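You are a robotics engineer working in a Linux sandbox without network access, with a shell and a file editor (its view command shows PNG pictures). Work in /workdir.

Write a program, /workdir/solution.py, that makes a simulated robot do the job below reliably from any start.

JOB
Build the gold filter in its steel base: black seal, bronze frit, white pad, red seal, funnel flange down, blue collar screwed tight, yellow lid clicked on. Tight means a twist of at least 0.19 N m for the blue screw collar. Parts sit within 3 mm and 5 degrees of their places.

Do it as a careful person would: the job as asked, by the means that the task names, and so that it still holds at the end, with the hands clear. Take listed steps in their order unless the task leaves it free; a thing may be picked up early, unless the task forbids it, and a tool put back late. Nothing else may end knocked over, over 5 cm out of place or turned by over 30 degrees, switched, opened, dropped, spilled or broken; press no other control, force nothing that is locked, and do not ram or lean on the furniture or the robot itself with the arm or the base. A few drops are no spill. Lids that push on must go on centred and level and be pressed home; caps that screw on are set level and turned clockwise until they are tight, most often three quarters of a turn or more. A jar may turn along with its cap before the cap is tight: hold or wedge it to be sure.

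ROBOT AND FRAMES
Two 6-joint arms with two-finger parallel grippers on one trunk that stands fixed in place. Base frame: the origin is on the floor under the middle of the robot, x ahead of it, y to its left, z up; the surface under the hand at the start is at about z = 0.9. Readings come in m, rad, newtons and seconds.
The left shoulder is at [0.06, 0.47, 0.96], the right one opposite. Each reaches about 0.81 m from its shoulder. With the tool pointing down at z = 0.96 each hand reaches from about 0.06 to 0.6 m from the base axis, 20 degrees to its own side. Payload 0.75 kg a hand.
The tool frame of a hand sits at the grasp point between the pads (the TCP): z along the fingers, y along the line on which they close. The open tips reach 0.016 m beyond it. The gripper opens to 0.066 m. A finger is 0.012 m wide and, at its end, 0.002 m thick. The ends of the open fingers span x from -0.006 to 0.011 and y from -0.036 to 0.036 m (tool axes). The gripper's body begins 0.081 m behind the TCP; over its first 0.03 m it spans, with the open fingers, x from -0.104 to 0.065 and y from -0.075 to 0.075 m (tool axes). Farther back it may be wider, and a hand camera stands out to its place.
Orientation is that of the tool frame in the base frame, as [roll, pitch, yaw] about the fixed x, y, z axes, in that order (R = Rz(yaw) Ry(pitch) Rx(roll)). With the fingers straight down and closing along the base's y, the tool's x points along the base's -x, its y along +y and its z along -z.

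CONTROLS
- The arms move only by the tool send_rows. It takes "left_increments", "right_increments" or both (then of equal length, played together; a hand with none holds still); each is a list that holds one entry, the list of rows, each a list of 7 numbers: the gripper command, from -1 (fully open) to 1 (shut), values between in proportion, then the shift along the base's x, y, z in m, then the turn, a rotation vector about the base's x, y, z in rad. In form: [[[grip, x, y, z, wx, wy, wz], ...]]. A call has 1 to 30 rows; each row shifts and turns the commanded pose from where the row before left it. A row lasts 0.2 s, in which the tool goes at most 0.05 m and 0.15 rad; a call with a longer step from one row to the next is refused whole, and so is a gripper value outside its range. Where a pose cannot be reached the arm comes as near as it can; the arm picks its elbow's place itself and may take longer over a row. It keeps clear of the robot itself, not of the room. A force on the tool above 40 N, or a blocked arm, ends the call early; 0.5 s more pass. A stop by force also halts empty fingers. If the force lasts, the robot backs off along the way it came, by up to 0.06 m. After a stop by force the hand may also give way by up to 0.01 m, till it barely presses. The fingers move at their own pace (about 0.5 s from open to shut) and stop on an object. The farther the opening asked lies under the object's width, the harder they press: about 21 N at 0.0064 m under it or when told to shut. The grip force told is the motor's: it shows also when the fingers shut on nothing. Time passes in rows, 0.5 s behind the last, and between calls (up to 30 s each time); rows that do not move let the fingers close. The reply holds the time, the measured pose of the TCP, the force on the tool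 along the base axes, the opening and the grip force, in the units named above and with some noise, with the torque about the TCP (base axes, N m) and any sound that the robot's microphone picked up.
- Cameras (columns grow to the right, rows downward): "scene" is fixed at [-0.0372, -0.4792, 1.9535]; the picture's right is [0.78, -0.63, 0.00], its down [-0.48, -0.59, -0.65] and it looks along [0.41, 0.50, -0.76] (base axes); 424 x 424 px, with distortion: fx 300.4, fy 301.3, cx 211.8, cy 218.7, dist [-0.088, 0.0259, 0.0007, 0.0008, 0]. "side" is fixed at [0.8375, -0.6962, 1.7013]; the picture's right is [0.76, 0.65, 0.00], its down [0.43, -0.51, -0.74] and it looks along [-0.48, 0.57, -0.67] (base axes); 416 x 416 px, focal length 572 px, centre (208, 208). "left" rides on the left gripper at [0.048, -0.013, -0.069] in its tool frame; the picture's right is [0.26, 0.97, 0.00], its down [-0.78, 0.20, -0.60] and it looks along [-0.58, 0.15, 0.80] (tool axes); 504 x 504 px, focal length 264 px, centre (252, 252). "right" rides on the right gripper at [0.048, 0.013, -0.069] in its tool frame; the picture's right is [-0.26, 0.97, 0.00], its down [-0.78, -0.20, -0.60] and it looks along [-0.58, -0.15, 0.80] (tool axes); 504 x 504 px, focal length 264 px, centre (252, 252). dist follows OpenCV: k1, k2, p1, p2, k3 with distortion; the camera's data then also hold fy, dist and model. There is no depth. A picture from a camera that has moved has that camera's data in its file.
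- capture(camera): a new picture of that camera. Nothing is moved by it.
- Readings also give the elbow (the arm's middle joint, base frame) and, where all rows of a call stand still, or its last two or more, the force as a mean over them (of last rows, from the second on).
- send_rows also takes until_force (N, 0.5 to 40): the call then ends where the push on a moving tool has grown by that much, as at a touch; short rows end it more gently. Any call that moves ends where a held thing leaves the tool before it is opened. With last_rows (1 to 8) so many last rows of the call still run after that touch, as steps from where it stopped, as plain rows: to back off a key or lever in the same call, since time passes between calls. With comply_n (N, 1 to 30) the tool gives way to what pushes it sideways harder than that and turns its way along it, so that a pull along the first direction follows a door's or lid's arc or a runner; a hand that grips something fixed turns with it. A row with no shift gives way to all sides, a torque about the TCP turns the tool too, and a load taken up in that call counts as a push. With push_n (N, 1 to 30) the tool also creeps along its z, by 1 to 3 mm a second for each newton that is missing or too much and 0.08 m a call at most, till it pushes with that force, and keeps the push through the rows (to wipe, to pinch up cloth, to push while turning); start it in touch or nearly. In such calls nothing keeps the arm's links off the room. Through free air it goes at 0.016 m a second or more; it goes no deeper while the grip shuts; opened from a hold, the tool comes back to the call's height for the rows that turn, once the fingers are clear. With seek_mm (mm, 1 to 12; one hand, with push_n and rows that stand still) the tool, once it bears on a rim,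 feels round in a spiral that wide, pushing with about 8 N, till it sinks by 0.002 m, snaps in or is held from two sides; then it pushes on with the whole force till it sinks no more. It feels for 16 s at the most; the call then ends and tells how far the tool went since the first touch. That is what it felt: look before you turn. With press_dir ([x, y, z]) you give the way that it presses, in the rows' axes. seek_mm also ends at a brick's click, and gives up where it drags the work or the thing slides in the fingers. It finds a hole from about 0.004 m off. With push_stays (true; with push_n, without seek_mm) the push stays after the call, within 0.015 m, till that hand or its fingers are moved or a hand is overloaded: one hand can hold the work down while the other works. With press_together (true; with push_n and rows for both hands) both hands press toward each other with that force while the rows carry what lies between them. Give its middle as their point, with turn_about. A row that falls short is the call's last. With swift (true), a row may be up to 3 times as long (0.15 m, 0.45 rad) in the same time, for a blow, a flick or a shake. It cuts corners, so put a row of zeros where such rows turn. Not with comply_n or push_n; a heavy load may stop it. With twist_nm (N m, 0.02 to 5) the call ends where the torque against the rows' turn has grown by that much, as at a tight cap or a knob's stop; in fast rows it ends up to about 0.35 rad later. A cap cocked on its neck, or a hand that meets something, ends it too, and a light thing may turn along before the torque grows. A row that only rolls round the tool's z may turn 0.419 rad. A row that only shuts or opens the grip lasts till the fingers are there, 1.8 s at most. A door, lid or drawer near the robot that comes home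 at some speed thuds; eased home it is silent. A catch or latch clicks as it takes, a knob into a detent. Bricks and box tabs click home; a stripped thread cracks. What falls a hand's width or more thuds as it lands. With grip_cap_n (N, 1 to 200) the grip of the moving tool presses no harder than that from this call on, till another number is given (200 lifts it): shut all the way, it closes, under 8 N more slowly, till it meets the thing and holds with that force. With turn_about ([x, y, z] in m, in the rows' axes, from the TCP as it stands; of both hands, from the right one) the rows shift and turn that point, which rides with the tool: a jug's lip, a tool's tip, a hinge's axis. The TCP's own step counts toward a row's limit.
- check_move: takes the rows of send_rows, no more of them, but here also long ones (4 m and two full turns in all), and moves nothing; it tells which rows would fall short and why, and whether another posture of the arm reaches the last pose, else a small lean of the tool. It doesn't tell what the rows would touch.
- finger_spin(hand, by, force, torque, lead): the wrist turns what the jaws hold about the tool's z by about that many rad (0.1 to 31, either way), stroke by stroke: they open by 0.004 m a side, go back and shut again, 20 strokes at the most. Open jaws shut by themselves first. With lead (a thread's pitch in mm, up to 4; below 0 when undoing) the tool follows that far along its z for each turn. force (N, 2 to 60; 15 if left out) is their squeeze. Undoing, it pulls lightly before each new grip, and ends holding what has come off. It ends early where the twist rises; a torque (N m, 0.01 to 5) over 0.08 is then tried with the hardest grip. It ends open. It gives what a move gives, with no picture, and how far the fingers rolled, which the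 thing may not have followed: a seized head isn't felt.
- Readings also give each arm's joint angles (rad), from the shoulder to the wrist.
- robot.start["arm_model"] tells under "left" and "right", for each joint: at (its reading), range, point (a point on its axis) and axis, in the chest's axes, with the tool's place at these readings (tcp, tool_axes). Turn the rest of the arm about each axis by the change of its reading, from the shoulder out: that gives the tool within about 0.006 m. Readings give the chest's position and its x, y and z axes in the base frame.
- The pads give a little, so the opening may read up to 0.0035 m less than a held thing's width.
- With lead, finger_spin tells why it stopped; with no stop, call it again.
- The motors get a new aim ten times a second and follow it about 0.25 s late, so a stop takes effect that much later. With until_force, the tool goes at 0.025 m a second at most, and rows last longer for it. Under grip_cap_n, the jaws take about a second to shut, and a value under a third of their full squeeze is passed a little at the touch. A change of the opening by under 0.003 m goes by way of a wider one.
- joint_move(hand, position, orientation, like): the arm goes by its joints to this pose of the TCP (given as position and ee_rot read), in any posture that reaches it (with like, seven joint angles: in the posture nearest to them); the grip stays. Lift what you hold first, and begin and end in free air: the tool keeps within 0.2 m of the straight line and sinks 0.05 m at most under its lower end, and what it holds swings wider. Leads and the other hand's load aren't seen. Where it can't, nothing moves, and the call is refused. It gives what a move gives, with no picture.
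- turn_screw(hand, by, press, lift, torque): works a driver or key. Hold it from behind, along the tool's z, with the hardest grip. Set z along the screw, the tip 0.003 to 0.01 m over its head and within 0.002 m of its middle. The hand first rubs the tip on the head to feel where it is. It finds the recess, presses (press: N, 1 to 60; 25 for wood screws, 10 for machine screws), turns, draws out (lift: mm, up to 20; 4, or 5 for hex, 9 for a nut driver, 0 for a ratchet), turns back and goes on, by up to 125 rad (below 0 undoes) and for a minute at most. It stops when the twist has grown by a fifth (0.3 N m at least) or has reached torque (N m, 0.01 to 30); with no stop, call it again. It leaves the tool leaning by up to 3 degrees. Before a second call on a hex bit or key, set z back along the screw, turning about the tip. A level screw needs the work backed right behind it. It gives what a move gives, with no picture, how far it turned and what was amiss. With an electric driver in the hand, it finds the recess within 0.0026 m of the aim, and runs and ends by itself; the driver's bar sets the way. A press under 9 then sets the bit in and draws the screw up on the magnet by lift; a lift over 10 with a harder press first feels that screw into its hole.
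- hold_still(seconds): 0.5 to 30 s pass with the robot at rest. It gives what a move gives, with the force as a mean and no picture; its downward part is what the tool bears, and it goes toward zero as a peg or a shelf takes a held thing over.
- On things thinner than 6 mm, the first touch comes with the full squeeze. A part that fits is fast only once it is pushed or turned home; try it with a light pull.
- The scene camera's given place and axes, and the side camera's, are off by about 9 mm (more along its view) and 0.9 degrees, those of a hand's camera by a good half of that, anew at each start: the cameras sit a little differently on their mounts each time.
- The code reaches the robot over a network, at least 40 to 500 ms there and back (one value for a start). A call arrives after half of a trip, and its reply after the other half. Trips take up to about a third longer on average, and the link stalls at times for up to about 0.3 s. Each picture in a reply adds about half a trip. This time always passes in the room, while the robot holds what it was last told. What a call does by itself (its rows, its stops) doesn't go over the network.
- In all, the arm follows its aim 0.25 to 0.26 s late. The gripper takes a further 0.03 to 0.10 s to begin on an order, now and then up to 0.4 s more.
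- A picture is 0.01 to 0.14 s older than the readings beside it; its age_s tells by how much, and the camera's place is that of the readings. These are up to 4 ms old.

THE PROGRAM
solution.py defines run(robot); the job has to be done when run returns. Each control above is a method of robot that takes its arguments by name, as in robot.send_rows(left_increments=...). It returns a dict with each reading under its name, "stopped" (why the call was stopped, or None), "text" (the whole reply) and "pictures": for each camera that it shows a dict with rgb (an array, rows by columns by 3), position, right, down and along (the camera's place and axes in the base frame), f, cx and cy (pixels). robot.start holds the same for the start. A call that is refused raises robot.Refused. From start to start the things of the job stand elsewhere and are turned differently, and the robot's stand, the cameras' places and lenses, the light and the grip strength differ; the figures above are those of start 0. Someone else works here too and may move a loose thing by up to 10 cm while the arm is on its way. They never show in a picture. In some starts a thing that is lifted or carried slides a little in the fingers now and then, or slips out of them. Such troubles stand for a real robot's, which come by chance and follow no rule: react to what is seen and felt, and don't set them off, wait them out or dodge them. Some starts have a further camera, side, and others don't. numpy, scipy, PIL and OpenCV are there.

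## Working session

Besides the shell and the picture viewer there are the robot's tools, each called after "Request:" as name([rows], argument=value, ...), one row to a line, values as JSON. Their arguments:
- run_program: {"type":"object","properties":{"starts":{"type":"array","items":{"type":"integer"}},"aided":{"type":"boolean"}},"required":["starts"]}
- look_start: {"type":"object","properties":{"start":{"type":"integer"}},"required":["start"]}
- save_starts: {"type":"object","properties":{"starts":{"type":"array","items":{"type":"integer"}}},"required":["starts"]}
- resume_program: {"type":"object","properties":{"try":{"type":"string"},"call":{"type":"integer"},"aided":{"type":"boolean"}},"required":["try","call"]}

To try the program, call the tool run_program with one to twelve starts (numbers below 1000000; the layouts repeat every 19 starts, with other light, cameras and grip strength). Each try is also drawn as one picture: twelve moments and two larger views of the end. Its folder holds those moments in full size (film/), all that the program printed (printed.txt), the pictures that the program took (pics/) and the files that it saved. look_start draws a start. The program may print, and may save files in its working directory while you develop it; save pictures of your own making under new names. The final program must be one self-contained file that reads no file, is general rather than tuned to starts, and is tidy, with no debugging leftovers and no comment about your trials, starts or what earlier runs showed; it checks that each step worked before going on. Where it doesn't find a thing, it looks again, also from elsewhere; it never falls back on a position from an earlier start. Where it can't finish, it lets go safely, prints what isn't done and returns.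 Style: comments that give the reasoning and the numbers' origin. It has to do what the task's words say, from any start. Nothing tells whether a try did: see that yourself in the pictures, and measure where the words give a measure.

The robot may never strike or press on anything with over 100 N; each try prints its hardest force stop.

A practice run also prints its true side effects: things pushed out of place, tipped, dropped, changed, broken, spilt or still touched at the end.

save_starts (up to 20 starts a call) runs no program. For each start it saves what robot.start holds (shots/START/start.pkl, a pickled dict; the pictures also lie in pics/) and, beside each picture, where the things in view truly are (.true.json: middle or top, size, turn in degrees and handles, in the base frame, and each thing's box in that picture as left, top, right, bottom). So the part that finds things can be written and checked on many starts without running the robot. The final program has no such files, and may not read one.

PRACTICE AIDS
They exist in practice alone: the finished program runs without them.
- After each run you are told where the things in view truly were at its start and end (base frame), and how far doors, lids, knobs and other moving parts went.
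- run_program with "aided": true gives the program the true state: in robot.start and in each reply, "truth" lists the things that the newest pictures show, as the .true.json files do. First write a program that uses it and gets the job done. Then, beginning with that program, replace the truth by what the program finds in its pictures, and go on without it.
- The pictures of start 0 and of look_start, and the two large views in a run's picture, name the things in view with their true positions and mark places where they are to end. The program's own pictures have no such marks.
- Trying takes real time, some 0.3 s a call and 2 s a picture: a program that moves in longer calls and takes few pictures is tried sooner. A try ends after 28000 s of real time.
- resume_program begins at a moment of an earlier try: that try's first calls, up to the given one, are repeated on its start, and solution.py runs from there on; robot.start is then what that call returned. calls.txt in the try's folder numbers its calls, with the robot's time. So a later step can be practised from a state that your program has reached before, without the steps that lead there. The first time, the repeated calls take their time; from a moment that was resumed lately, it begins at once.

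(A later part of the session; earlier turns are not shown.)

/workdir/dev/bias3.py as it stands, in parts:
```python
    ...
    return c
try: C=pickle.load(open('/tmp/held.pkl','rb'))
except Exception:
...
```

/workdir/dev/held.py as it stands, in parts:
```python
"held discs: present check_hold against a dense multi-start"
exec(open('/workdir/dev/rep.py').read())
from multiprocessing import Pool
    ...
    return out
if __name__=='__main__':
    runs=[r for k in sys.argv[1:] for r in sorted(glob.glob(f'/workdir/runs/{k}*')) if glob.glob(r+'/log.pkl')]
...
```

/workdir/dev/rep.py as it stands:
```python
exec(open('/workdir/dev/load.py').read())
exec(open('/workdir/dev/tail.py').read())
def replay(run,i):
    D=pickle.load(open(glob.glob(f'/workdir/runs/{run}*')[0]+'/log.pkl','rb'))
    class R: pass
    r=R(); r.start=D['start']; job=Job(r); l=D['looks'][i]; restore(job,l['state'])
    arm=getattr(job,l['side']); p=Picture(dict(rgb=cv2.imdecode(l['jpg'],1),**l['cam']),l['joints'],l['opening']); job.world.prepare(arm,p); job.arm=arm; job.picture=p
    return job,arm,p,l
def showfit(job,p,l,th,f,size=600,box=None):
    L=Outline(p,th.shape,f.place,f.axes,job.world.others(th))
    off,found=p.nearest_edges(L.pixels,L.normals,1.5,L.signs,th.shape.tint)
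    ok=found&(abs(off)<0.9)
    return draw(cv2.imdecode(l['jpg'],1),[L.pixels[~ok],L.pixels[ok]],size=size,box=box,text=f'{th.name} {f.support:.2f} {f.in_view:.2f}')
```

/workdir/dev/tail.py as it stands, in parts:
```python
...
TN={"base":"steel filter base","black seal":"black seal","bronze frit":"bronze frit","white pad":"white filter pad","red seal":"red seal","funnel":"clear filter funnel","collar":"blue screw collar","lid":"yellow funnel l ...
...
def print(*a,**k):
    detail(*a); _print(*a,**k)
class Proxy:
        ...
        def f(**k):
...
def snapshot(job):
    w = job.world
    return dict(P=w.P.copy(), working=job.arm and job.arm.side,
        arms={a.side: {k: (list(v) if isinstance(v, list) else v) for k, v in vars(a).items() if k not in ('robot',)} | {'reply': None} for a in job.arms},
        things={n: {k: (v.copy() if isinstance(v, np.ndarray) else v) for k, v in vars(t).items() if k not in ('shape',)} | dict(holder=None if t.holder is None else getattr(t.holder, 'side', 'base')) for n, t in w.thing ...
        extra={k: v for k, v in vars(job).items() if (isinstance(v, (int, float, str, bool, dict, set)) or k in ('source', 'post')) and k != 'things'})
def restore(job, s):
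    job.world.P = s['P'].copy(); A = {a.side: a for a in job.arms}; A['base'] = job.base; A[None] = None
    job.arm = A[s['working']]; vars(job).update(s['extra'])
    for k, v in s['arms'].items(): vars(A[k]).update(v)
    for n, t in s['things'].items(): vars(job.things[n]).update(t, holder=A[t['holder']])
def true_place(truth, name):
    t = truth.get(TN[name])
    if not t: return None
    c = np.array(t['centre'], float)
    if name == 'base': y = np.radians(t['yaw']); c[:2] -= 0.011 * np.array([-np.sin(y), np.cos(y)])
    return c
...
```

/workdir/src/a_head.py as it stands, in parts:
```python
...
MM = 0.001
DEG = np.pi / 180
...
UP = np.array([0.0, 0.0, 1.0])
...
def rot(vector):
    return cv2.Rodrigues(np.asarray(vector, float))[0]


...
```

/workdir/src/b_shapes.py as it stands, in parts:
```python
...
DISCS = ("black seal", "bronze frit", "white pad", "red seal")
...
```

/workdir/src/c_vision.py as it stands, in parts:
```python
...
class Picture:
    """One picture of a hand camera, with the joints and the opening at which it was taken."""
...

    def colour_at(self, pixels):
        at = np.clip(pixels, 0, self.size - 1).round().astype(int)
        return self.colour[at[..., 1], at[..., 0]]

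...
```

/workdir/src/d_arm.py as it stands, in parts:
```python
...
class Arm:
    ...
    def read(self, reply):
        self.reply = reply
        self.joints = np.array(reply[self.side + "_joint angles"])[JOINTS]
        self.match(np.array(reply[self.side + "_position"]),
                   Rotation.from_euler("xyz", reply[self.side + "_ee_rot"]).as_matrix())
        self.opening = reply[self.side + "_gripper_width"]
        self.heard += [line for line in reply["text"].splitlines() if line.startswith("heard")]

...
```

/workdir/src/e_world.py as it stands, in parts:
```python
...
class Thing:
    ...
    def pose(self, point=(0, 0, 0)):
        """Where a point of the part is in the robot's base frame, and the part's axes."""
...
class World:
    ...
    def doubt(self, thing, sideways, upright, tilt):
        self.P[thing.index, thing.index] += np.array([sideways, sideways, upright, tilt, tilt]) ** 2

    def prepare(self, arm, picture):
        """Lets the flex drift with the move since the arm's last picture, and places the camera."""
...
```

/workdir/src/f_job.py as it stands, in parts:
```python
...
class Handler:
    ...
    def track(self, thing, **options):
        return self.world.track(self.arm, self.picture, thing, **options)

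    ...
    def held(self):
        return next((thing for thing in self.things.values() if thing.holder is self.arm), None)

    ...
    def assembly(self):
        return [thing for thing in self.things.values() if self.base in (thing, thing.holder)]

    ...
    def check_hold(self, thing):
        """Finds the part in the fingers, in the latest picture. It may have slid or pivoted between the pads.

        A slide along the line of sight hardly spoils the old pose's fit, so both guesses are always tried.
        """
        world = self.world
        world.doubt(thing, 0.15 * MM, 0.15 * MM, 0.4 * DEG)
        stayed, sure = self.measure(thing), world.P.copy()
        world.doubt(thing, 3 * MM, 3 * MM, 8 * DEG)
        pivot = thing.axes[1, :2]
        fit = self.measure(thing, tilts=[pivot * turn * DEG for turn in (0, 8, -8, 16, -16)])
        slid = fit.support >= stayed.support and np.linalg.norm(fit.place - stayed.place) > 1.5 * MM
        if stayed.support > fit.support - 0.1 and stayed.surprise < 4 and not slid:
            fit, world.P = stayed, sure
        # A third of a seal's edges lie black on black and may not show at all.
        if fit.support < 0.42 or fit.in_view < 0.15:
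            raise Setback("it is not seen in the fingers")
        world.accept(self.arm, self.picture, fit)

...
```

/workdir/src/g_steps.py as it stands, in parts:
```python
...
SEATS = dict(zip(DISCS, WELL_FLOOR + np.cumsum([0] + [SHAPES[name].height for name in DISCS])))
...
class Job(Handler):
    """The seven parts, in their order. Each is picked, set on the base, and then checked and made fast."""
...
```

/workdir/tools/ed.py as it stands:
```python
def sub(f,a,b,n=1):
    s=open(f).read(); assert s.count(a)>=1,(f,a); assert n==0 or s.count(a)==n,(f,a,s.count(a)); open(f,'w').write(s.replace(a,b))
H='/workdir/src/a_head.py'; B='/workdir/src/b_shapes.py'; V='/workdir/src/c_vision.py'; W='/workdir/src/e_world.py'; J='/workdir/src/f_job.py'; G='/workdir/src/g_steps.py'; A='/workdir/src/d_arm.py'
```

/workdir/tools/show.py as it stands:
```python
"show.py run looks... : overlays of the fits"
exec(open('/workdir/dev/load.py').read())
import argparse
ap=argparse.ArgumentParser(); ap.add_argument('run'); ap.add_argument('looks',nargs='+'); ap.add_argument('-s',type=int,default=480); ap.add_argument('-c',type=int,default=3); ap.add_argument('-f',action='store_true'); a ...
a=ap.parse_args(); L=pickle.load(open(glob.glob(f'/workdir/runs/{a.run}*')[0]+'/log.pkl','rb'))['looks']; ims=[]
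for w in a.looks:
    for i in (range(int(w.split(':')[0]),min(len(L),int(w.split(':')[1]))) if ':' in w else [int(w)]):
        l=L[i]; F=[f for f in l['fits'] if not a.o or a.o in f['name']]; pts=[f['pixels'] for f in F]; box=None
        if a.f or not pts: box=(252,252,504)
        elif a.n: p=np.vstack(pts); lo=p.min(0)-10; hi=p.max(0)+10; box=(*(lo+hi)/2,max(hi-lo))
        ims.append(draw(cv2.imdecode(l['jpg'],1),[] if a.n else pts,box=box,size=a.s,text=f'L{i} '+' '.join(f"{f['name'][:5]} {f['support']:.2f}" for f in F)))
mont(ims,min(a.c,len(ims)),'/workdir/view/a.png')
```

Request:
run_program(starts=[54,55,56,57,58,59,60,61], aided=true)

```text
start 54: the program ran to its end; ended at 635 s after 374 calls; force stops 0; side effects: none; picture: runs/037_start54/film.png
truly, at the start (base frame, m): steel filter base middle [0.469, -0.045, 0.93], turned 96.0 degrees; black seal middle [0.365, 0.063, 0.916], turned -89.0 degrees; bronze frit middle [0.437, 0.064, 0.917], turned -89.0 degrees; white filter pad middle [0.364, 0.135, 0.916], turned -89.0 degrees; red seal middle [0.436, 0.136, 0.916], turned -89.0 degrees; clear filter funnel middle [0.355, -0.034, 0.93], turned -145.0 degrees; blue screw collar middle [0.475, -0.177, 0.91], turned 59.0 degrees; yellow funnel lid middle [0.346, -0.188, 0.906], turned 115.0 degrees; disc rest middle [0.401, 0.1, 0.907], turned -89.0 degrees; waste bottle cap middle [0.715, 0.065, 1.064], turned -90.0 degrees
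truly, at the end (base frame, m): steel filter base middle [0.465, -0.046, 0.93], turned 90.0 degrees; black seal middle [0.476, -0.046, 0.945], turned -109.0 degrees; bronze frit middle [0.477, -0.045, 0.949], turned -97.0 degrees; white filter pad middle [0.477, -0.045, 0.952], turned -94.0 degrees; red seal middle [0.477, -0.045, 0.955], turned -104.0 degrees; clear filter funnel middle [0.476, -0.046, 0.986], turned -162.0 degrees; blue screw collar middle [0.476, -0.046, 0.96], turned 65.0 degrees; yellow funnel lid middle [0.476, -0.046, 1.014], turned 124.0 degrees; disc rest middle [0.401, 0.099, 0.907], turned -89.0 degrees
truly, parts that move: left waste cupboard door turns from 0 (shut) to 108 (open) degrees: 0 at the start, 0 to 0 on the way, 0 at the end; right waste cupboard door turns from 0 (shut) to 108 (open) degrees: 0 at the start, 0 to 0 on the way, 0 at the end
SLID black seal call 23 [0.2 0.1 2.6] 5
SLID black seal call 26 [-0.1 -0.1 -2.9] 5
SLID white pad call 91 [-2.4  0.5  2.1] 3
collar: turned by 721 degrees, twist 0.57 N m
lid: it is not where it was; trying again
cpu 22

start 55: the program ran to its end; ended at 628 s after 403 calls; force stops 0; side effects: none; picture: runs/037_start55/film.png
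truly, at the start (base frame, m): steel filter base middle [0.393, 0.023, 0.93], turned -84.0 degrees; black seal middle [0.433, 0.133, 0.916], turned -77.0 degrees; bronze frit middle [0.503, 0.15, 0.917], turned -77.0 degrees; white filter pad middle [0.416, 0.203, 0.916], turned -77.0 degrees; red seal middle [0.486, 0.22, 0.916], turned -77.0 degrees; clear filter funnel middle [0.354, -0.117, 0.93], turned -66.0 degrees; blue screw collar middle [0.475, -0.285, 0.91], turned -139.0 degrees; yellow funnel lid middle [0.437, -0.162, 0.906], turned -76.0 degrees; disc rest middle [0.459, 0.176, 0.907], turned -77.0 degrees; hood light switch middle [0.509, 0.35, 1.3], turned to 14.0 degrees (shut -14.0, open 14.0); waste bottle cap middle [0.715, 0.115, 1.064], turned -90.0 degrees; waste bottle middle [0.715, 0.115, 0.986], turned -90.0 degrees
truly, at the end (base frame, m): steel filter base middle [0.39, 0.025, 0.93], turned -90.0 degrees; black seal middle [0.379, 0.025, 0.945], turned -77.0 degrees; bronze frit middle [0.379, 0.024, 0.949], turned -101.0 degrees; white filter pad middle [0.379, 0.025, 0.952], turned -101.0 degrees; red seal middle [0.379, 0.024, 0.955], turned -136.0 degrees; clear filter funnel middle [0.379, 0.025, 0.986], turned -67.0 degrees; blue screw collar middle [0.379, 0.025, 0.96], turned -115.0 degrees; yellow funnel lid middle [0.379, 0.025, 1.014], turned -58.0 degrees; hood light switch middle [0.509, 0.35, 1.3], turned to 14.0 degrees (shut -14.0, open 14.0); disc rest middle [0.459, 0.176, 0.907], turned -77.0 degrees; steel thumb nut middle [0.38, -0.748, 0.982], turned -90.0 degrees
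truly, parts that move: hood light switch turns from -14 (shut) to 14 (open) degrees: 14 at the start, 14 to 14 on the way, 14 at the end; left waste cupboard door turns from 0 (shut) to 108 (open) degrees: 0 at the start, 0 to 0 on the way, 0 at the end
SLID collar call 217 [-1.2 -0.1  0.1] 8
collar: turned by 727 degrees, twist 0.45 N m
cpu 24

start 56: the program ran to its end; ended at 653 s after 406 calls; force stops 0; side effects: none; picture: runs/037_start56/film.png
truly, at the start (base frame, m): steel filter base middle [0.325, 0.042, 0.93], turned -70.0 degrees; black seal middle [0.363, 0.192, 0.916], turned -65.0 degrees; bronze frit middle [0.428, 0.222, 0.917], turned -65.0 degrees; white filter pad middle [0.332, 0.257, 0.916], turned -65.0 degrees; red seal middle [0.397, 0.287, 0.916], turned -65.0 degrees; clear filter funnel middle [0.27, -0.134, 0.93], turned -29.0 degrees; blue screw collar middle [0.393, -0.237, 0.91], turned 149.0 degrees; yellow funnel lid middle [0.455, -0.001, 0.906], turned 67.0 degrees; disc rest middle [0.38, 0.239, 0.907], turned -65.0 degrees; waste bottle cap middle [0.665, 0.165, 1.064], turned -90.0 degrees; waste bottle middle [0.665, 0.165, 0.986], turned -90.0 degrees; memory module middle [0.612, -0.195, 0.905], turned -85.0 degrees; wash bottle middle [0.676, 0.275, 1.005], turned -30.0 degrees
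truly, at the end (base frame, m): steel filter base middle [0.326, 0.042, 0.93], turned -71.0 degrees; white filter pad middle [0.315, 0.038, 0.952], turned -87.0 degrees; red seal middle [0.316, 0.038, 0.955], turned -79.0 degrees; clear filter funnel middle [0.316, 0.038, 0.986], turned -23.0 degrees; blue screw collar middle [0.315, 0.038, 0.96], turned 179.0 degrees; yellow funnel lid middle [0.316, 0.038, 1.014], turned 56.0 degrees; disc rest middle [0.38, 0.239, 0.907], turned -65.0 degrees; clear head cover middle [0.33, -0.75, 0.97], turned -90.0 degrees
truly, parts that move: left waste cupboard door turns from 0 (shut) to 108 (open) degrees: 0 at the start, 0 to 0 on the way, 0 at the end; right waste cupboard door turns from 0 (shut) to 108 (open) degrees: 0 at the start, 0 to 0 on the way, 0 at the end
collar: turned by 719 degrees, twist 0.38 N m
cpu 25

start 57: the program ran to its end; ended at 550 s after 353 calls; force stops 0; side effects: none; picture: runs/037_start57/film.png
truly, at the start (base frame, m): steel filter base middle [0.48, -0.163, 0.93], turned -7.0 degrees; black seal middle [0.383, 0.021, 0.916], turned -67.0 degrees; bronze frit middle [0.449, 0.049, 0.917], turned -67.0 degrees; white filter pad middle [0.355, 0.087, 0.916], turned -67.0 degrees; red seal middle [0.421, 0.116, 0.916], turned -67.0 degrees; clear filter funnel middle [0.442, -0.316, 0.93], turned 70.0 degrees; blue screw collar middle [0.274, -0.292, 0.91], turned 30.0 degrees; yellow funnel lid middle [0.334, -0.125, 0.906], turned 96.0 degrees; hood light switch middle [0.459, 0.25, 1.3], turned to 14.0 degrees (shut -14.0, open 14.0); disc rest middle [0.402, 0.068, 0.907], turned -67.0 degrees; laptop memory module middle [0.72, 0.5, 0.915], turned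 -81.0 degrees; laptop tray middle [0.74, 0.465, 0.926], turned -88.0 degrees; memory module middle [0.612, -0.345, 0.905], turned -85.0 degrees; intake tray middle [0.645, -0.35, 0.916], turned -86.0 degrees; waste bottle cap middle [0.665, 0.015, 1.064], turned -90.0 degrees; memory module middle [0.646, -0.352, 0.905], turned -87.0 degrees
truly, at the end (base frame, m): steel filter base middle [0.483, -0.164, 0.93], turned -10.0 degrees; black seal middle [0.482, -0.175, 0.945], turned -90.0 degrees; bronze frit middle [0.482, -0.175, 0.949], turned -86.0 degrees; white filter pad middle [0.482, -0.175, 0.952], turned -102.0 degrees; red seal middle [0.482, -0.174, 0.955], turned -89.0 degrees; clear filter funnel middle [0.482, -0.175, 0.986], turned 82.0 degrees; blue screw collar middle [0.481, -0.174, 0.96], turned 4.0 degrees; yellow funnel lid middle [0.482, -0.175, 1.014], turned 80.0 degrees; hood light switch middle [0.459, 0.25, 1.3], turned to 14.0 degrees (shut -14.0, open 14.0); disc rest middle [0.402, 0.068, 0.907], turned -67.0 degrees; memory module middle [0.612, -0.345, 0.905], turned -85.0 degrees
truly, parts that move: hood light switch turns from -14 (shut) to 14 (open) degrees: 14 at the start, 14 to 14 on the way, 14 at the end; left waste cupboard door turns from 0 (shut) to 108 (open) degrees: 0 at the start, 0 to 0 on the way, 0 at the end; right waste cupboard door turns from 0 (shut) to 108 (open) degrees: 0 at the start, 0 to 0 on the way, 0 at the end
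SLID bronze frit call 74 [ 2.4 -0.   2.8] 5
SLID collar call 190 [ 1.1  0.  10.1] 1
collar: turned by 737 degrees, twist 0.73 N m
SLID lid call 347 [ 0.7 -0.  -0.6] 8
cpu 20

start 58: the program ran to its end; ended at 742 s after 387 calls; force stops 0; side effects: none; picture: runs/037_start58/film.png
truly, at the start (base frame, m): steel filter base middle [0.325, 0.037, 0.93], turned -91.0 degrees; black seal middle [0.284, 0.18, 0.916], turned -111.0 degrees; bronze frit middle [0.352, 0.154, 0.917], turned -111.0 degrees; white filter pad middle [0.31, 0.248, 0.916], turned -111.0 degrees; red seal middle [0.377, 0.222, 0.916], turned -111.0 degrees; clear filter funnel middle [0.357, -0.274, 0.93], turned -127.0 degrees; blue screw collar middle [0.466, -0.169, 0.91], turned -150.0 degrees; yellow funnel lid middle [0.3, -0.06, 0.906], turned -180.0 degrees; disc rest middle [0.331, 0.201, 0.907], turned -111.0 degrees; waste bottle cap middle [0.665, 0.115, 1.064], turned -90.0 degrees; waste bottle middle [0.665, 0.115, 0.986], turned -90.0 degrees; wash bottle middle [0.676, 0.225, 1.005], turned -30.0 degrees; memory module middle [0.612, -0.245, 0.905], turned -85.0 degrees
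truly, at the end (base frame, m): steel filter base middle [0.326, 0.036, 0.93], turned -95.0 degrees; white filter pad middle [0.314, 0.038, 0.952], turned -136.0 degrees; red seal middle [0.316, 0.037, 0.955], turned -155.0 degrees; clear filter funnel middle [0.315, 0.038, 0.986], turned -104.0 degrees; blue screw collar middle [0.315, 0.037, 0.96], turned -129.0 degrees; yellow funnel lid middle [0.315, 0.038, 1.014], turned -178.0 degrees; disc rest middle [0.331, 0.201, 0.907], turned -111.0 degrees
truly, parts that move: left waste cupboard door turns from 0 (shut) to 108 (open) degrees: 0 at the start, 0 to 0 on the way, 0 at the end; right waste cupboard door turns from 0 (shut) to 108 (open) degrees: 0 at the start, 0 to 0 on the way, 0 at the end
collar: turned by 725 degrees, twist 0.50 N m
lid: it is not where it was; trying again
cpu 23

start 59: the program ran to its end; ended at 598 s after 371 calls; force stops 0; side effects: none; picture: runs/037_start59/film.png
truly, at the start (base frame, m): steel filter base middle [0.381, -0.097, 0.93], turned -24.0 degrees; black seal middle [0.385, 0.031, 0.916], turned -61.0 degrees; bronze frit middle [0.449, 0.066, 0.917], turned -61.0 degrees; white filter pad middle [0.351, 0.095, 0.916], turned -61.0 degrees; red seal middle [0.414, 0.129, 0.916], turned -61.0 degrees; clear filter funnel middle [0.323, -0.241, 0.93], turned 52.0 degrees; blue screw collar middle [0.31, -0.329, 0.91], turned 149.0 degrees; yellow funnel lid middle [0.471, -0.231, 0.906], turned 138.0 degrees; disc rest middle [0.4, 0.08, 0.907], turned -61.0 degrees; hood light switch middle [0.459, 0.25, 1.3], turned to 14.0 degrees (shut -14.0, open 14.0); memory module middle [0.612, -0.345, 0.905], turned -85.0 degrees; waste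 bottle cap middle [0.665, 0.015, 1.064], turned -90.0 degrees; intake tray middle [0.645, -0.35, 0.916], turned -86.0 degrees; memory module middle [0.646, -0.352, 0.905], turned -87.0 degrees; waste bottle middle [0.665, 0.015, 0.986], turned -90.0 degrees; laptop memory module middle [0.678, -0.305, 0.905], turned -86.0 degrees
truly, at the end (base frame, m): steel filter base middle [0.38, -0.098, 0.93], turned -28.0 degrees; black seal middle [0.374, -0.108, 0.945], turned -74.0 degrees; bronze frit middle [0.374, -0.108, 0.949], turned -73.0 degrees; white filter pad middle [0.374, -0.108, 0.952], turned -80.0 degrees; red seal middle [0.375, -0.108, 0.955], turned -99.0 degrees; clear filter funnel middle [0.374, -0.108, 0.986], turned 55.0 degrees; blue screw collar middle [0.374, -0.108, 0.96], turned 163.0 degrees; yellow funnel lid middle [0.489, -0.161, 0.906], turned 148.0 degrees; hood light switch middle [0.459, 0.25, 1.3], turned to 14.0 degrees (shut -14.0, open 14.0); disc rest middle [0.4, 0.08, 0.907], turned -61.0 degrees; memory module middle [0.612, -0.345, 0.905], turned -85.0 degrees
truly, parts that move: hood light switch turns from -14 (shut) to 14 (open) degrees: 14 at the start, 14 to 14 on the way, 14 at the end; right waste cupboard door turns from 0 (shut) to 108 (open) degrees: 0 at the start, 0 to 0 on the way, 0 at the end
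SLID collar call 185 [-1.5  0.3 -0.7] 9
collar: turned by 727 degrees, twist 0.75 N m
lid: it is not where it was; trying again
lid: it is not where it was; trying again
lid: it is not where it was; trying again
lid: it is not where it was; trying again
lid: it is not where it was; trying again
lid: it is not where it was; trying again
lid: it is not where it was; trying again
lid: it is not where it was; trying again
Stopped: the lid could not be put in place. Not done: lid.
cpu 28

start 60: the program ran to its end; ended at 597 s after 382 calls; force stops 0; side effects: none; picture: runs/037_start60/film.png
truly, at the start (base frame, m): steel filter base middle [0.363, -0.023, 0.93], turned -86.0 degrees; black seal middle [0.363, 0.081, 0.916], turned -80.0 degrees; bronze frit middle [0.434, 0.093, 0.917], turned -80.0 degrees; white filter pad middle [0.351, 0.152, 0.916], turned -80.0 degrees; red seal middle [0.422, 0.164, 0.916], turned -80.0 degrees; clear filter funnel middle [0.482, -0.066, 0.93], turned 169.0 degrees; blue screw collar middle [0.382, -0.23, 0.91], turned -92.0 degrees; yellow funnel lid middle [0.461, -0.144, 0.906], turned -65.0 degrees; disc rest middle [0.392, 0.122, 0.907], turned -80.0 degrees; hood light switch middle [0.509, 0.3, 1.3], turned to 14.0 degrees (shut -14.0, open 14.0)
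truly, at the end (base frame, m): steel filter base middle [0.363, -0.026, 0.93], turned -95.0 degrees; bronze frit middle [0.352, -0.025, 0.949], turned -104.0 degrees; white filter pad middle [0.353, -0.026, 0.952], turned -102.0 degrees; red seal middle [0.352, -0.025, 0.955], turned -113.0 degrees; clear filter funnel middle [0.353, -0.025, 0.986], turned 172.0 degrees; blue screw collar middle [0.352, -0.025, 0.96], turned -97.0 degrees; yellow funnel lid middle [0.353, -0.025, 1.014], turned -47.0 degrees; hood light switch middle [0.509, 0.3, 1.3], turned to 14.0 degrees (shut -14.0, open 14.0); disc rest middle [0.392, 0.122, 0.907], turned -80.0 degrees
truly, parts that move: hood light switch turns from -14 (shut) to 14 (open) degrees: 14 at the start, 14 to 14 on the way, 14 at the end; left waste cupboard door turns from 0 (shut) to 108 (open) degrees: 0 at the start, 0 to 0 on the way, 0 at the end
SLID funnel call 146 [0.9 0.1 3.3] 1
SLID funnel call 176 [ 2.8  0.3 -2.3] 0
SLID collar call 229 [-1.5  0.1 -0.1] 8
collar: turned by 750 degrees, twist 0.62 N m
cpu 26

start 61: the program ran to its end; ended at 587 s after 367 calls; force stops 0; side effects: none; picture: runs/037_start61/film.png
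truly, at the start (base frame, m): steel filter base middle [0.501, -0.079, 0.93], turned -48.0 degrees; black seal middle [0.399, 0.18, 0.916], turned -108.0 degrees; bronze frit middle [0.467, 0.158, 0.917], turned -108.0 degrees; white filter pad middle [0.421, 0.249, 0.916], turned -108.0 degrees; red seal middle [0.489, 0.227, 0.916], turned -108.0 degrees; clear filter funnel middle [0.557, -0.222, 0.93], turned 102.0 degrees; blue screw collar middle [0.429, -0.223, 0.91], turned -125.0 degrees; yellow funnel lid middle [0.397, 0.055, 0.906], turned -82.0 degrees; steel thumb nut middle [0.43, -0.748, 0.982], turned -90.0 degrees; clear head cover middle [0.43, -0.8, 0.97], turned -90.0 degrees; worn brown roller middle [0.409, -0.8, 0.947], turned -90.0 degrees; black rotor plate middle [0.43, -0.8, 0.968], turned -90.0 degrees; white roller middle [0.44, -0.782, 0.947], turned -90.0 degrees; disc rest middle [0.444, 0.204, 0.907], turned -108.0 degrees; spare roller head middle [0.43, -0.8, 0.942], turned -90.0 degrees; green spares dish middle [0.395, -0.925, 0.904], turned -90.0 degrees
truly, at the end (base frame, m): steel filter base middle [0.498, -0.083, 0.93], turned -50.0 degrees; black seal middle [0.489, -0.089, 0.945], turned -152.0 degrees; bronze frit middle [0.489, -0.089, 0.949], turned -155.0 degrees; white filter pad middle [0.49, -0.09, 0.952], turned -131.0 degrees; red seal middle [0.49, -0.089, 0.955], turned -131.0 degrees; clear filter funnel middle [0.49, -0.09, 0.986], turned 114.0 degrees; blue screw collar middle [0.49, -0.09, 0.96], turned -120.0 degrees; yellow funnel lid middle [0.49, -0.09, 1.014], turned -97.0 degrees; hood light switch middle [0.559, 0.35, 1.3], turned to 14.0 degrees (shut -14.0, open 14.0); disc rest middle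 [0.444, 0.204, 0.907], turned -108.0 degrees; steel thumb nut middle [0.43, -0.748, 0.982], turned -90.0 degrees
truly, parts that move: hood light switch turns from -14 (shut) to 14 (open) degrees: 14 at the start, 14 to 14 on the way, 14 at the end; left waste cupboard door turns from 0 (shut) to 108 (open) degrees: 0 at the start, 0 to 0 on the way, 0 at the end
SLID white pad call 99 [ 3.6 -0.9 -4.3] 2
SLID white pad call 108 [-3.9  0.6  5.1] 2
collar: turned by 758 degrees, twist 0.56 N m
cpu 24
```

```bash
cd /workdir && sed -n "/MARK 'lid'/,\$p" runs/037_start59/detail.txt | grep -i "lid" | cut -c1-200 | head -32
```

```text
MARK 'lid' call 287 t 475.4 {}
PLAN lid right tilt 0 heading 30
  [289] L76 r lid         view 1.00 sup 0.91 surp 0.6 [-1.4  1.4  0.6] [0.2 0.2]  TRUE [0.471, -0.231, 0.906] yaw 138.0 tilt 0
  [291] L77 r lid         view 1.00 sup 0.19 surp 1.1 [-0.8 -0.2 -1.3] [-0.1  0.2]  TRUE [0.489, -0.163, 0.906] yaw 148.0 tilt 0
lid: it is not where it was; trying again
MARK 'recover lid' call 291 t 481.7 {}
  [295] L78 r lid         view 0.83 sup 1.00 surp 0.3 [ 1.9  0.6 -2.3] [ 0.4 -0.2]  TRUE [0.489, -0.161, 0.906] yaw 148.0 tilt 0
PLAN lid right tilt 0 heading 20
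  [297] L79 r lid         view 1.00 sup 0.97 surp 1.5 [1.8 2.4 3.5] [  8.8 -24.8]  TRUE [0.489, -0.161, 0.906] yaw 148.0 tilt 0
PLAN lid right tilt 0 heading 6
  [299] L80 r lid         view 1.00 sup 0.64 surp 0.7 [0.5 1.1 0.1] [-0.7 -1.4]  TRUE [0.489, -0.161, 0.906] yaw 148.0 tilt 0
  [301] L81 r lid         view 1.00 sup 0.52 surp 0.6 [0.1 0.  0.4] [-0.   0.5]  TRUE [0.489, -0.161, 0.906] yaw 148.0 tilt 0
lid: it is not where it was; trying again
MARK 'recover lid+' call 301 t 496.1 {}
  [305] L82 r lid         view 1.00 sup 0.96 surp 0.5 [ 3.3 -0.4 -3.1] [-0.1 -0.3]  TRUE [0.489, -0.161, 0.906] yaw 148.0 tilt 0
PLAN lid right tilt 0 heading 20
  [307] L83 r lid         view 1.00 sup 0.97 surp 1.5 [1.3 3.4 2.9] [ 10.1 -24.2]  TRUE [0.489, -0.161, 0.906] yaw 148.0 tilt 0
PLAN lid right tilt 0 heading 6
  [309] L84 r lid         view 1.00 sup 0.65 surp 0.5 [-0.2  1.   1.1] [-0.3 -0.9]  TRUE [0.489, -0.161, 0.906] yaw 148.0 tilt 0
  [311] L85 r lid         view 1.00 sup 0.57 surp 1.6 [-0.1 -0.3 -0.7] [-1.8  0.7]  TRUE [0.489, -0.161, 0.906] yaw 148.0 tilt 0
lid: it is not where it was; trying again
MARK 'recover lid++' call 311 t 510.0 {}
  [315] L86 r lid         view 1.00 sup 1.00 surp 0.5 [ 2.7  0.2 -3.4] [-0.2 -0. ]  TRUE [0.489, -0.161, 0.906] yaw 148.0 tilt 0
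PLAN lid right tilt 0 heading 20
  [317] L87 r lid         view 1.00 sup 0.99 surp 1.4 [1.1 3.2 3. ] [  8.5 -24. ]  TRUE [0.489, -0.161, 0.906] yaw 148.0 tilt 0
PLAN lid right tilt 0 heading 6
  [319] L88 r lid         view 1.00 sup 0.69 surp 0.9 [0.3 0.8 0.4] [-1.  -1.3]  TRUE [0.489, -0.161, 0.906] yaw 148.0 tilt 0
  [321] L89 r lid         view 1.00 sup 0.62 surp 0.9 [-0.2  0.4 -0.1] [-0.6  0.6]  TRUE [0.489, -0.161, 0.906] yaw 148.0 tilt 0
  [325] L90 r lid         view 1.00 sup 0.49 surp 0.9 [ 0.3 -0.2  0.2] [0.3 0.4]  TRUE [0.489, -0.161, 0.906] yaw 148.0 tilt 0
lid: it is not where it was; trying again
MARK 'recover lid+++' call 325 t 529.3 {}
  [329] L91 r lid         view 1.00 sup 1.00 surp 0.5 [ 3.  -0.6 -3.4] [-0.4 -0.2]  TRUE [0.489, -0.161, 0.906] yaw 148.0 tilt 0
```

```bash
cd /workdir && grep -h "white pad.*over\|WELL white\|LET GO white" runs/037_start61/detail.txt | cut -c1-200; grep -h "\(black seal\|white pad\).*over\|WELL [wb][hl]\|LET GO [wb][hl]" runs/037_start54/detail.txt | cut -c1-200
```

```text
  [97] L31 l white pad   view 0.63 sup 0.59 surp 0.7 [-0.1  0.2  0.6] [0.2 0.5] over [-73.3 335.2  40.2] 0.6 TRUE [-73. 333.  41.] tilt 0
  [97] L31 l white pad   view 0.70 sup 0.87 surp 1.7 [ 5.  -2.1 -0. ] [1.5 2.7] over [-73.3 335.2  40.2] 0.6 TRUE [-73. 333.  41.] tilt 0
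  [99] L32 l white pad   view 0.67 sup 0.73 surp 1.1 [ 0.2 -0.5 -0.3] [-0.4 -0. ] over [ 1.4 -5.7 95.6] 0.2 TRUE [-2. -3. 95.] tilt 2
  [99] L32 l white pad   view 0.62 sup 0.78 surp 1.8 [-4.2  3.9  0.4] [-1.4 -2. ] over [ 1.4 -5.7 95.6] 0.2 TRUE [-2. -3. 95.] tilt 2
  [104] L33 l white pad   view 0.61 sup 0.80 surp 1.2 [-0.5  0.9  0.3] [0.4 0.1] over [ 1.6 -1.  84.3] 0.6 TRUE [ 2. -2. 84.] tilt 0
  [104] L33 l white pad   view 0.61 sup 0.87 surp 0.7 [-1.2  1.8  0.7] [0.6 0.2] over [ 1.6 -1.  84.3] 0.6 TRUE [ 2. -2. 84.] tilt 0
  [108] L34 l white pad   view 0.61 sup 0.61 surp 0.5 [-0.2  0.2  0.1] [-0.1  0. ] over [-0.  -0.5 66.6] 0.6 TRUE [ 1. -2. 66.] tilt 0
  [108] L34 l white pad   view 0.69 sup 0.82 surp 2.1 [ 4.4 -4.5 -0.9] [0.9 1.9] over [-0.  -0.5 66.6] 0.6 TRUE [ 1. -2. 66.] tilt 0
  [115] L35 l white pad   view 0.70 sup 0.85 surp 0.4 [ 0.3 -0.3 -0.1] [-0.1 -0.1] over [-0.5 -0.5 69.1] 0.2 TRUE [-4.  3. 69.] tilt 2
  [115] L35 l white pad   view 0.70 sup 0.87 surp 0.3 [ 0.6 -0.6 -0.2] [-0.1 -0.2] over [-0.5 -0.5 69.1] 0.2 TRUE [-4.  3. 69.] tilt 2
LET GO white pad [-0.2 -0.8 69. ] 0.3
WELL white pad L36 0.9 0.94 ('TRUE', array([ 0., -1., 51.]), 0)
  [21] L8 r black seal  view 0.89 sup 0.55 surp 1.7 [0.  0.3 1.4] [1.5 2.8] over [-117.   107.5   36. ] 0.2 TRUE [-115.  107.   37.] tilt 3
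  [21] L8 r black seal  view 0.89 sup 0.56 surp 0.6 [-0.   0.2  1.5] [1.5 2.8] over [-117.   107.5   36. ] 0.2 TRUE [-115.  107.   37.] tilt 3
  [23] L9 r black seal  view 0.89 sup 0.58 surp 0.5 [ 0.1  0.1 -0. ] [-0.   0.1] over [  3.9   0.1 103.4] 0.7 TRUE [  4.  -0. 102.] tilt 1
  [23] L9 r black seal  view 0.90 sup 0.63 surp 1.1 [ 0.5  0.4 -2.6] [-4.   3.7] over [  3.9   0.1 103.4] 0.7 TRUE [  4.  -0. 102.] tilt 1
  [26] L10 r black seal  view 0.90 sup 0.54 surp 0.3 [-0.  0.  0.] [0.1 0.1] over [-1.9 -0.4 81.8] 0.4 TRUE [-2. -1. 83.] tilt 6
  [26] L10 r black seal  view 0.89 sup 0.63 surp 1.2 [-0.9 -0.8  2.7] [ 4.  -3.5] over [-1.9 -0.4 81.8] 0.4 TRUE [-2. -1. 83.] tilt 6
  [28] L11 r black seal  view 0.89 sup 0.50 surp 0.6 [ 0.1  0.1 -0. ] [-0.1 -0.2] over [-1.8  1.1 84.2] 0.2 TRUE [-1.  1. 83.] tilt 1
  [28] L11 r black seal  view 0.89 sup 0.55 surp 0.1 [ 0.  0. -0.] [ 0.2 -0.4] over [-1.8  1.1 84.2] 0.2 TRUE [-1.  1. 83.] tilt 1
  [34] L12 r black seal  view 0.89 sup 0.72 surp 0.4 [ 0.  -0.  -0.1] [-0.1  0.1] over [-0.6 -0.1 67. ] 0.2 TRUE [ 0. -0. 66.] tilt 0
  [34] L12 r black seal  view 0.89 sup 0.74 surp 0.0 [ 0.  -0.  -0.1] [0.  0.2] over [-0.6 -0.1 67. ] 0.2 TRUE [ 0. -0. 66.] tilt 0
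LET GO black seal [-0.5 -0.1 66.9] 0.3
WELL black seal L13 2.2 0.71 ('TRUE', array([ 0., -0., 43.]), 0)
  [82] L27 l white pad   view 0.64 sup 0.95 surp 0.5 [0.  0.  0.4] [0.3 0.6] over [-117.2  181.5   38.1] 0.3 TRUE [-116.  178.   39.] tilt 0
  [82] L27 l white pad   view 0.64 sup 0.95 surp 0.2 [-0.1  0.1  0.5] [0.4 0.6] over [-117.2  181.5   38.1] 0.3 TRUE [-116.  178.   39.] tilt 0
  [84] L28 l white pad   view 0.65 sup 0.78 surp 0.5 [-0.1  0.2  0.1] [ 0.2 -0. ] over [ 3.9 -1.4 98. ] 0.6 TRUE [ 4. -2. 97.] tilt 0
  [84] L28 l white pad   view 0.64 sup 0.81 surp 0.3 [-0.5  0.6  0.4] [0.4 0.1] over [ 3.9 -1.4 98. ] 0.6 TRUE [ 4. -2. 97.] tilt 0
  [87] L29 l white pad   view 0.64 sup 0.81 surp 0.4 [-0.1  0.1  0.1] [-0. -0.] over [-0.2 -0.4 80.4] 0.1 TRUE [ 0. -1. 80.] tilt 1
  [87] L29 l white pad   view 0.64 sup 0.84 surp 0.2 [-0.4  0.3  0.3] [0. 0.] over [-0.2 -0.4 80.4] 0.1 TRUE [ 0. -1. 80.] tilt 1
  [91] L30 l white pad   view 0.64 sup 0.72 surp 0.6 [-0.2  0.1  0.1] [-0.1 -0. ] over [-0.1  0.1 68.7] 0.5 TRUE [ 0. -1. 68.] tilt 0
  [91] L30 l white pad   view 0.67 sup 0.80 surp 1.1 [ 2.4 -2.1 -0.3] [1.6 2.1] over [-0.1  0.1 68.7] 0.5 TRUE [ 0. -1. 68.] tilt 0
  [98] L31 l white pad   view 0.67 sup 0.78 surp 0.6 [ 0.5 -0.3 -0.2] [ 0.  -0.2] over [-1.1 -0.5 70.2] 0.2 TRUE [-3.  1. 70.] tilt 2
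  [98] L31 l white pad   view 0.67 sup 0.75 surp 0.5 [ 1.1 -0.9 -0.7] [-0.4 -0.6] over [-1.1 -0.5 70.2] 0.2 TRUE [-3.  1. 70.] tilt 2
  [100] L32 l white pad   view 0.67 sup 0.77 surp 0.4 [ 0.2 -0.2 -0.1] [-0.1 -0.1] over [-0.2 -0.6 66.8] 0.3 TRUE [-3.  1. 67.] tilt 2
  [100] L32 l white pad   view 0.67 sup 0.75 surp 0.3 [ 0.6 -0.6 -0.4] [-0.3 -0.3] over [-0.2 -0.6 66.8] 0.3 TRUE [-3.  1. 67.] tilt 2
LET GO white pad [ 0.  -0.7 66.7] 0.3
WELL white pad L33 0.1 1.0 ('TRUE', array([ 0., -0., 51.]), 0)
```

```bash
cd /workdir && python tools/show.py 037_start61 31 33 34 -o white -s 420 -c 3 && cp view/a.png view/b.png && python tools/show.py 037_start61 31 33 34 -o white -s 420 -c 3 -n && cp view/a.png view/c.png && python tools/show.py 037_start54 27 30 9 -o e -s 420 -c 3 && python - <<'EOF'
import cv2,numpy as np
cv2.imwrite('/workdir/view/a.png',np.vstack([cv2.imread('/workdir/view/b.png'),cv2.imread('/workdir/view/c.png'),cv2.imread('/workdir/view/a.png')]))
EOF
```

```text
(no output)
```

View /workdir/view/a.png

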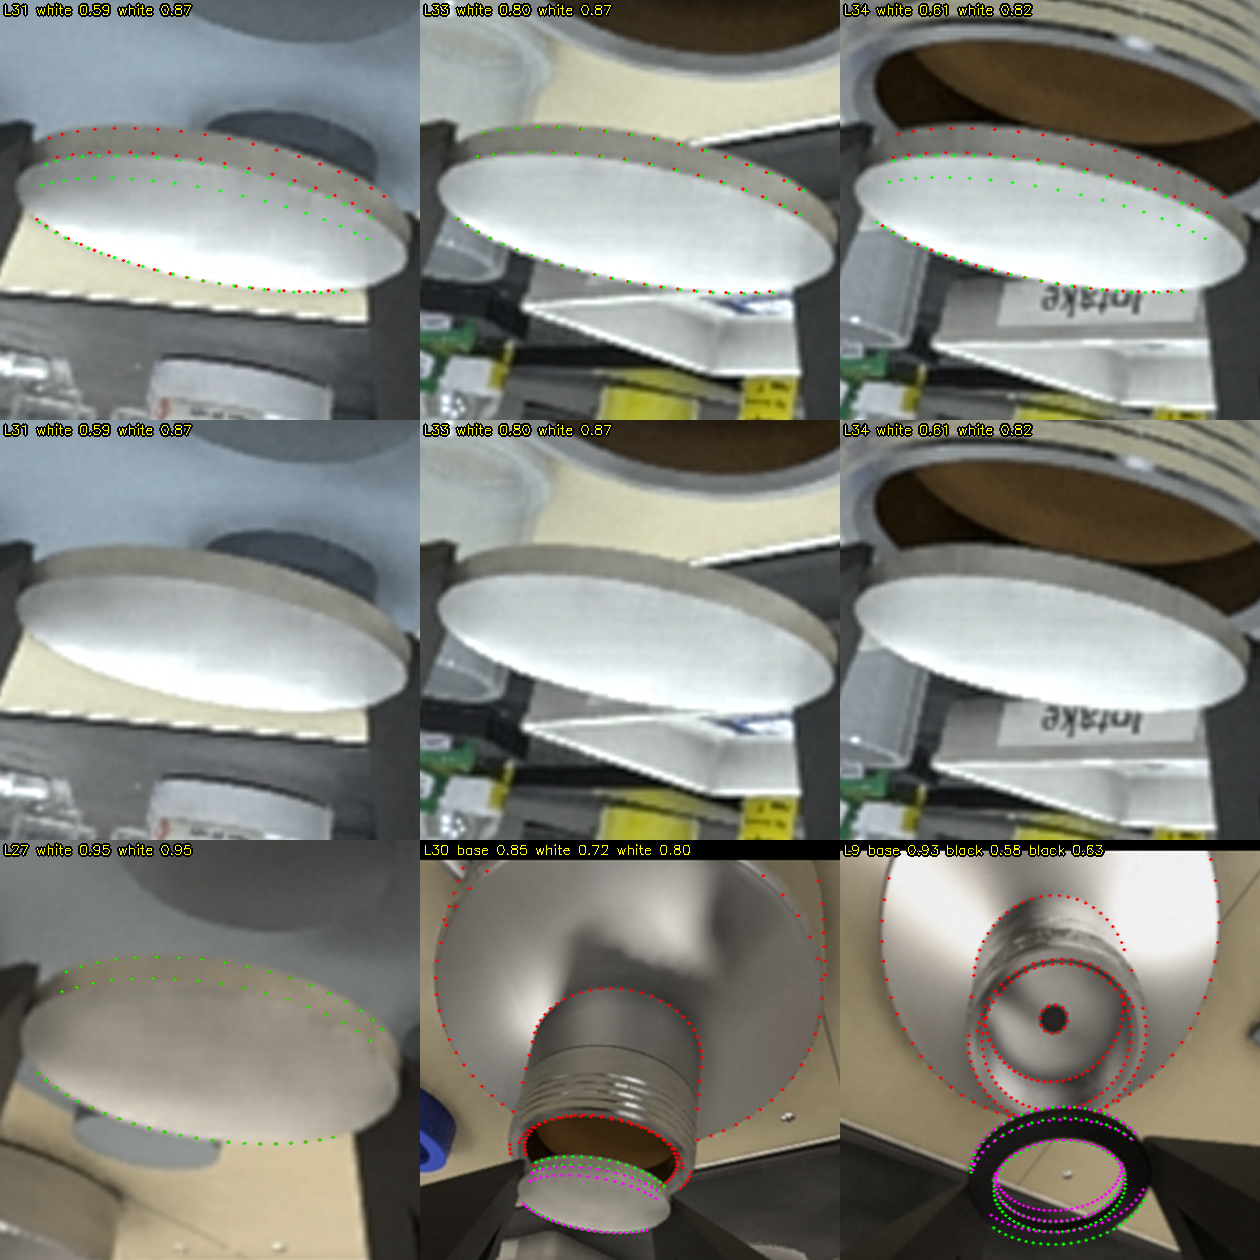

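```bash
cd /workdir && cat > dev/heldset.py <<'EOF'
"cases for the held-part benchmark: looks over the base with a part in the hand, with the truth"
exec(open('/workdir/dev/rep.py').read())
C=[]; ST={}
for run in [r for k in sys.argv[1:] for r in sorted(glob.glob(f'/workdir/runs/{k}*')) if glob.glob(r+'/log.pkl')]:
    D=pickle.load(open(run+'/log.pkl','rb')); ST[run]={k:v for k,v in D['start'].items()}; cnt={}
    for i,l in enumerate(D['looks']):
        H=[n for n,t in l['state']['things'].items() if t['holder']==l['side']]
        B=[f for f in l['fits'] if f['name']=='base' and f['support']>0.65]
        if not H or not B or len({f['name'] for f in l['fits']})>4 or TN[H[0]] not in l['truth'] or TN['base'] not in l['truth']: continue
        cnt[H[0]]=cnt.get(H[0],0)+1
        if cnt[H[0]]>(5 if H[0] in DISCS else 2): continue
        C.append(dict(run=run,i=i,name=H[0],look={k:v for k,v in l.items() if k!='fits'}))
pickle.dump((C,ST),open('/tmp/held.pkl','wb')); print(len(C))
EOF
python dev/heldset.py 030 031 036 037
cat > dev/heldb.py <<'EOF'
"held-part benchmark"
exec(open('/workdir/dev/rep.py').read())
from multiprocessing import Pool
C,ST=pickle.load(open('/tmp/held.pkl','rb'))
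names=[n for n in SEATS if any(a in n for a in sys.argv[1:])] or list(SEATS)
C=[c for c in C if c['name'] in names]
def one(c):
    class R: pass
    r=R(); r.start=ST[c['run']]; job=Job(r); l=c['look']; restore(job,copy.deepcopy(l['state'])); rng=np.random.default_rng(c['i'])
    arm=getattr(job,l['side']); p=Picture(dict(rgb=cv2.imdecode(l['jpg'],1),**l['cam']),l['joints'],l['opening']); arm.joints=l['joints']; job.world.prepare(arm,p); job.arm=arm; job.picture=p
    for t in job.assembly():
        if t.name not in DISCS: job.track(t,in_view=0.12)
    th=job.things[c['name']]; t=l['truth'][TN[th.name]]
    true=true_place(l['truth'],th.name)-true_place(l['truth'],'base')+UP*0.03
    def err(): return (th.pose((0,0,th.shape.height/2))[0]-job.base.place)@job.base.axes-true
    # the reference pose in the hand: the logged one, moved onto the truth if it is off
    e=err()
    if np.linalg.norm(e)>2*MM: th.place=th.place-e@arm.pose()[1]
    S=snapshot(job); out=[]
    for k in range(3):
        restore(job,copy.deepcopy(S))
        if k:
            a=rng.uniform(0,6.28); th.place=th.place+np.array([np.cos(a),0,np.sin(a)])*rng.uniform(2,5)*MM; th.axes=rot([0,rng.uniform(-8,8)*DEG,0])@th.axes
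        try: job.check_hold(th); out.append(err()*1000)
        except Setback: out.append(np.full(3,99.))
    return np.array(out)
if __name__=='__main__':
    with Pool(2) as P: O=P.map(one,C,8)
    for n in names:
        E=np.array([o for o,c in zip(O,C) if c['name']==n]); F=np.hypot(E[...,0],E[...,1])
        print('%-11s n=%3d  kept: med %.2f >1.8: %2d >2.5: %2d | slid: med %.2f >1.8: %2d >2.5: %2d lost %d'%(n,len(E),np.median(F[:,0]),(F[:,0]>1.8).sum(),(F[:,0]>2.5).sum(),np.median(F[:,1:]),(F[:,1:]>1.8).sum(),(F[:,1:]>2.5).sum(),(F>90).sum()),
              [(c['run'][-11:].replace('start',''),c['i']) for o,c in zip(O,C) if c['name']==n and np.hypot(*o[0,:2])>2.5][:6])
EOF
time python dev/heldb.py
```

```text
533
black seal  n= 92  kept: med 0.57 >1.8:  0 >2.5:  0 | slid: med 0.59 >1.8:  3 >2.5:  2 lost 0 []
bronze frit n= 91  kept: med 0.49 >1.8:  0 >2.5:  0 | slid: med 0.56 >1.8:  5 >2.5:  1 lost 0 []
white pad   n= 95  kept: med 0.66 >1.8: 10 >2.5:  6 | slid: med 0.75 >1.8: 34 >2.5: 24 lost 0 [('030_35', 28), ('036_51', 32), ('036_51', 33), ('036_51', 34), ('037_54', 32), ('037_61', 34)]
red seal    n= 95  kept: med 0.61 >1.8:  0 >2.5:  0 | slid: med 0.59 >1.8:  0 >2.5:  0 lost 0 []
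funnel      n= 54  kept: med 0.81 >1.8:  1 >2.5:  0 | slid: med 1.03 >1.8: 12 >2.5:  5 lost 0 []
collar      n= 54  kept: med 0.88 >1.8:  1 >2.5:  0 | slid: med 0.86 >1.8:  2 >2.5:  0 lost 0 []
lid         n= 52  kept: med 0.78 >1.8:  3 >2.5:  0 | slid: med 0.92 >1.8:  6 >2.5:  0 lost 0 []
real	2m7.682s
user	4m8.422s
sys	0m4.325s
```

```bash
cd /workdir && cp -r src /tmp/src_037 && python - <<'EOF'
exec(open('/workdir/tools/ed.py').read())
sub(J,'''        world = self.world
        world.doubt(thing, 0.15''','''        world = self.world
        self.picture.unmask()            # the camera looks between the fingers, so they hide nothing that they hold
        world.doubt(thing, 0.15''')
sub(V,'''    def colour_at(self, pixels):''','''    def unmask(self):
        self.free[:] = 1
        self.maps.clear()

    def colour_at(self, pixels):''')
EOF
time python dev/heldb.py
```

```text
black seal  n= 92  kept: med 0.61 >1.8:  0 >2.5:  0 | slid: med 0.70 >1.8:  2 >2.5:  1 lost 0 []
bronze frit n= 91  kept: med 0.51 >1.8:  0 >2.5:  0 | slid: med 0.63 >1.8:  3 >2.5:  2 lost 0 []
white pad   n= 95  kept: med 0.61 >1.8:  0 >2.5:  0 | slid: med 0.62 >1.8:  6 >2.5:  2 lost 0 []
red seal    n= 95  kept: med 0.58 >1.8:  0 >2.5:  0 | slid: med 0.58 >1.8:  0 >2.5:  0 lost 0 []
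funnel      n= 54  kept: med 0.86 >1.8:  1 >2.5:  1 | slid: med 1.12 >1.8: 12 >2.5:  3 lost 0 [('030_36', 50)]
collar      n= 54  kept: med 0.90 >1.8:  1 >2.5:  0 | slid: med 0.89 >1.8:  2 >2.5:  0 lost 0 []
lid         n= 52  kept: med 0.81 >1.8:  3 >2.5:  0 | slid: med 0.90 >1.8:  7 >2.5:  1 lost 0 []
real	2m30.383s
user	4m40.454s
sys	0m17.194s
```

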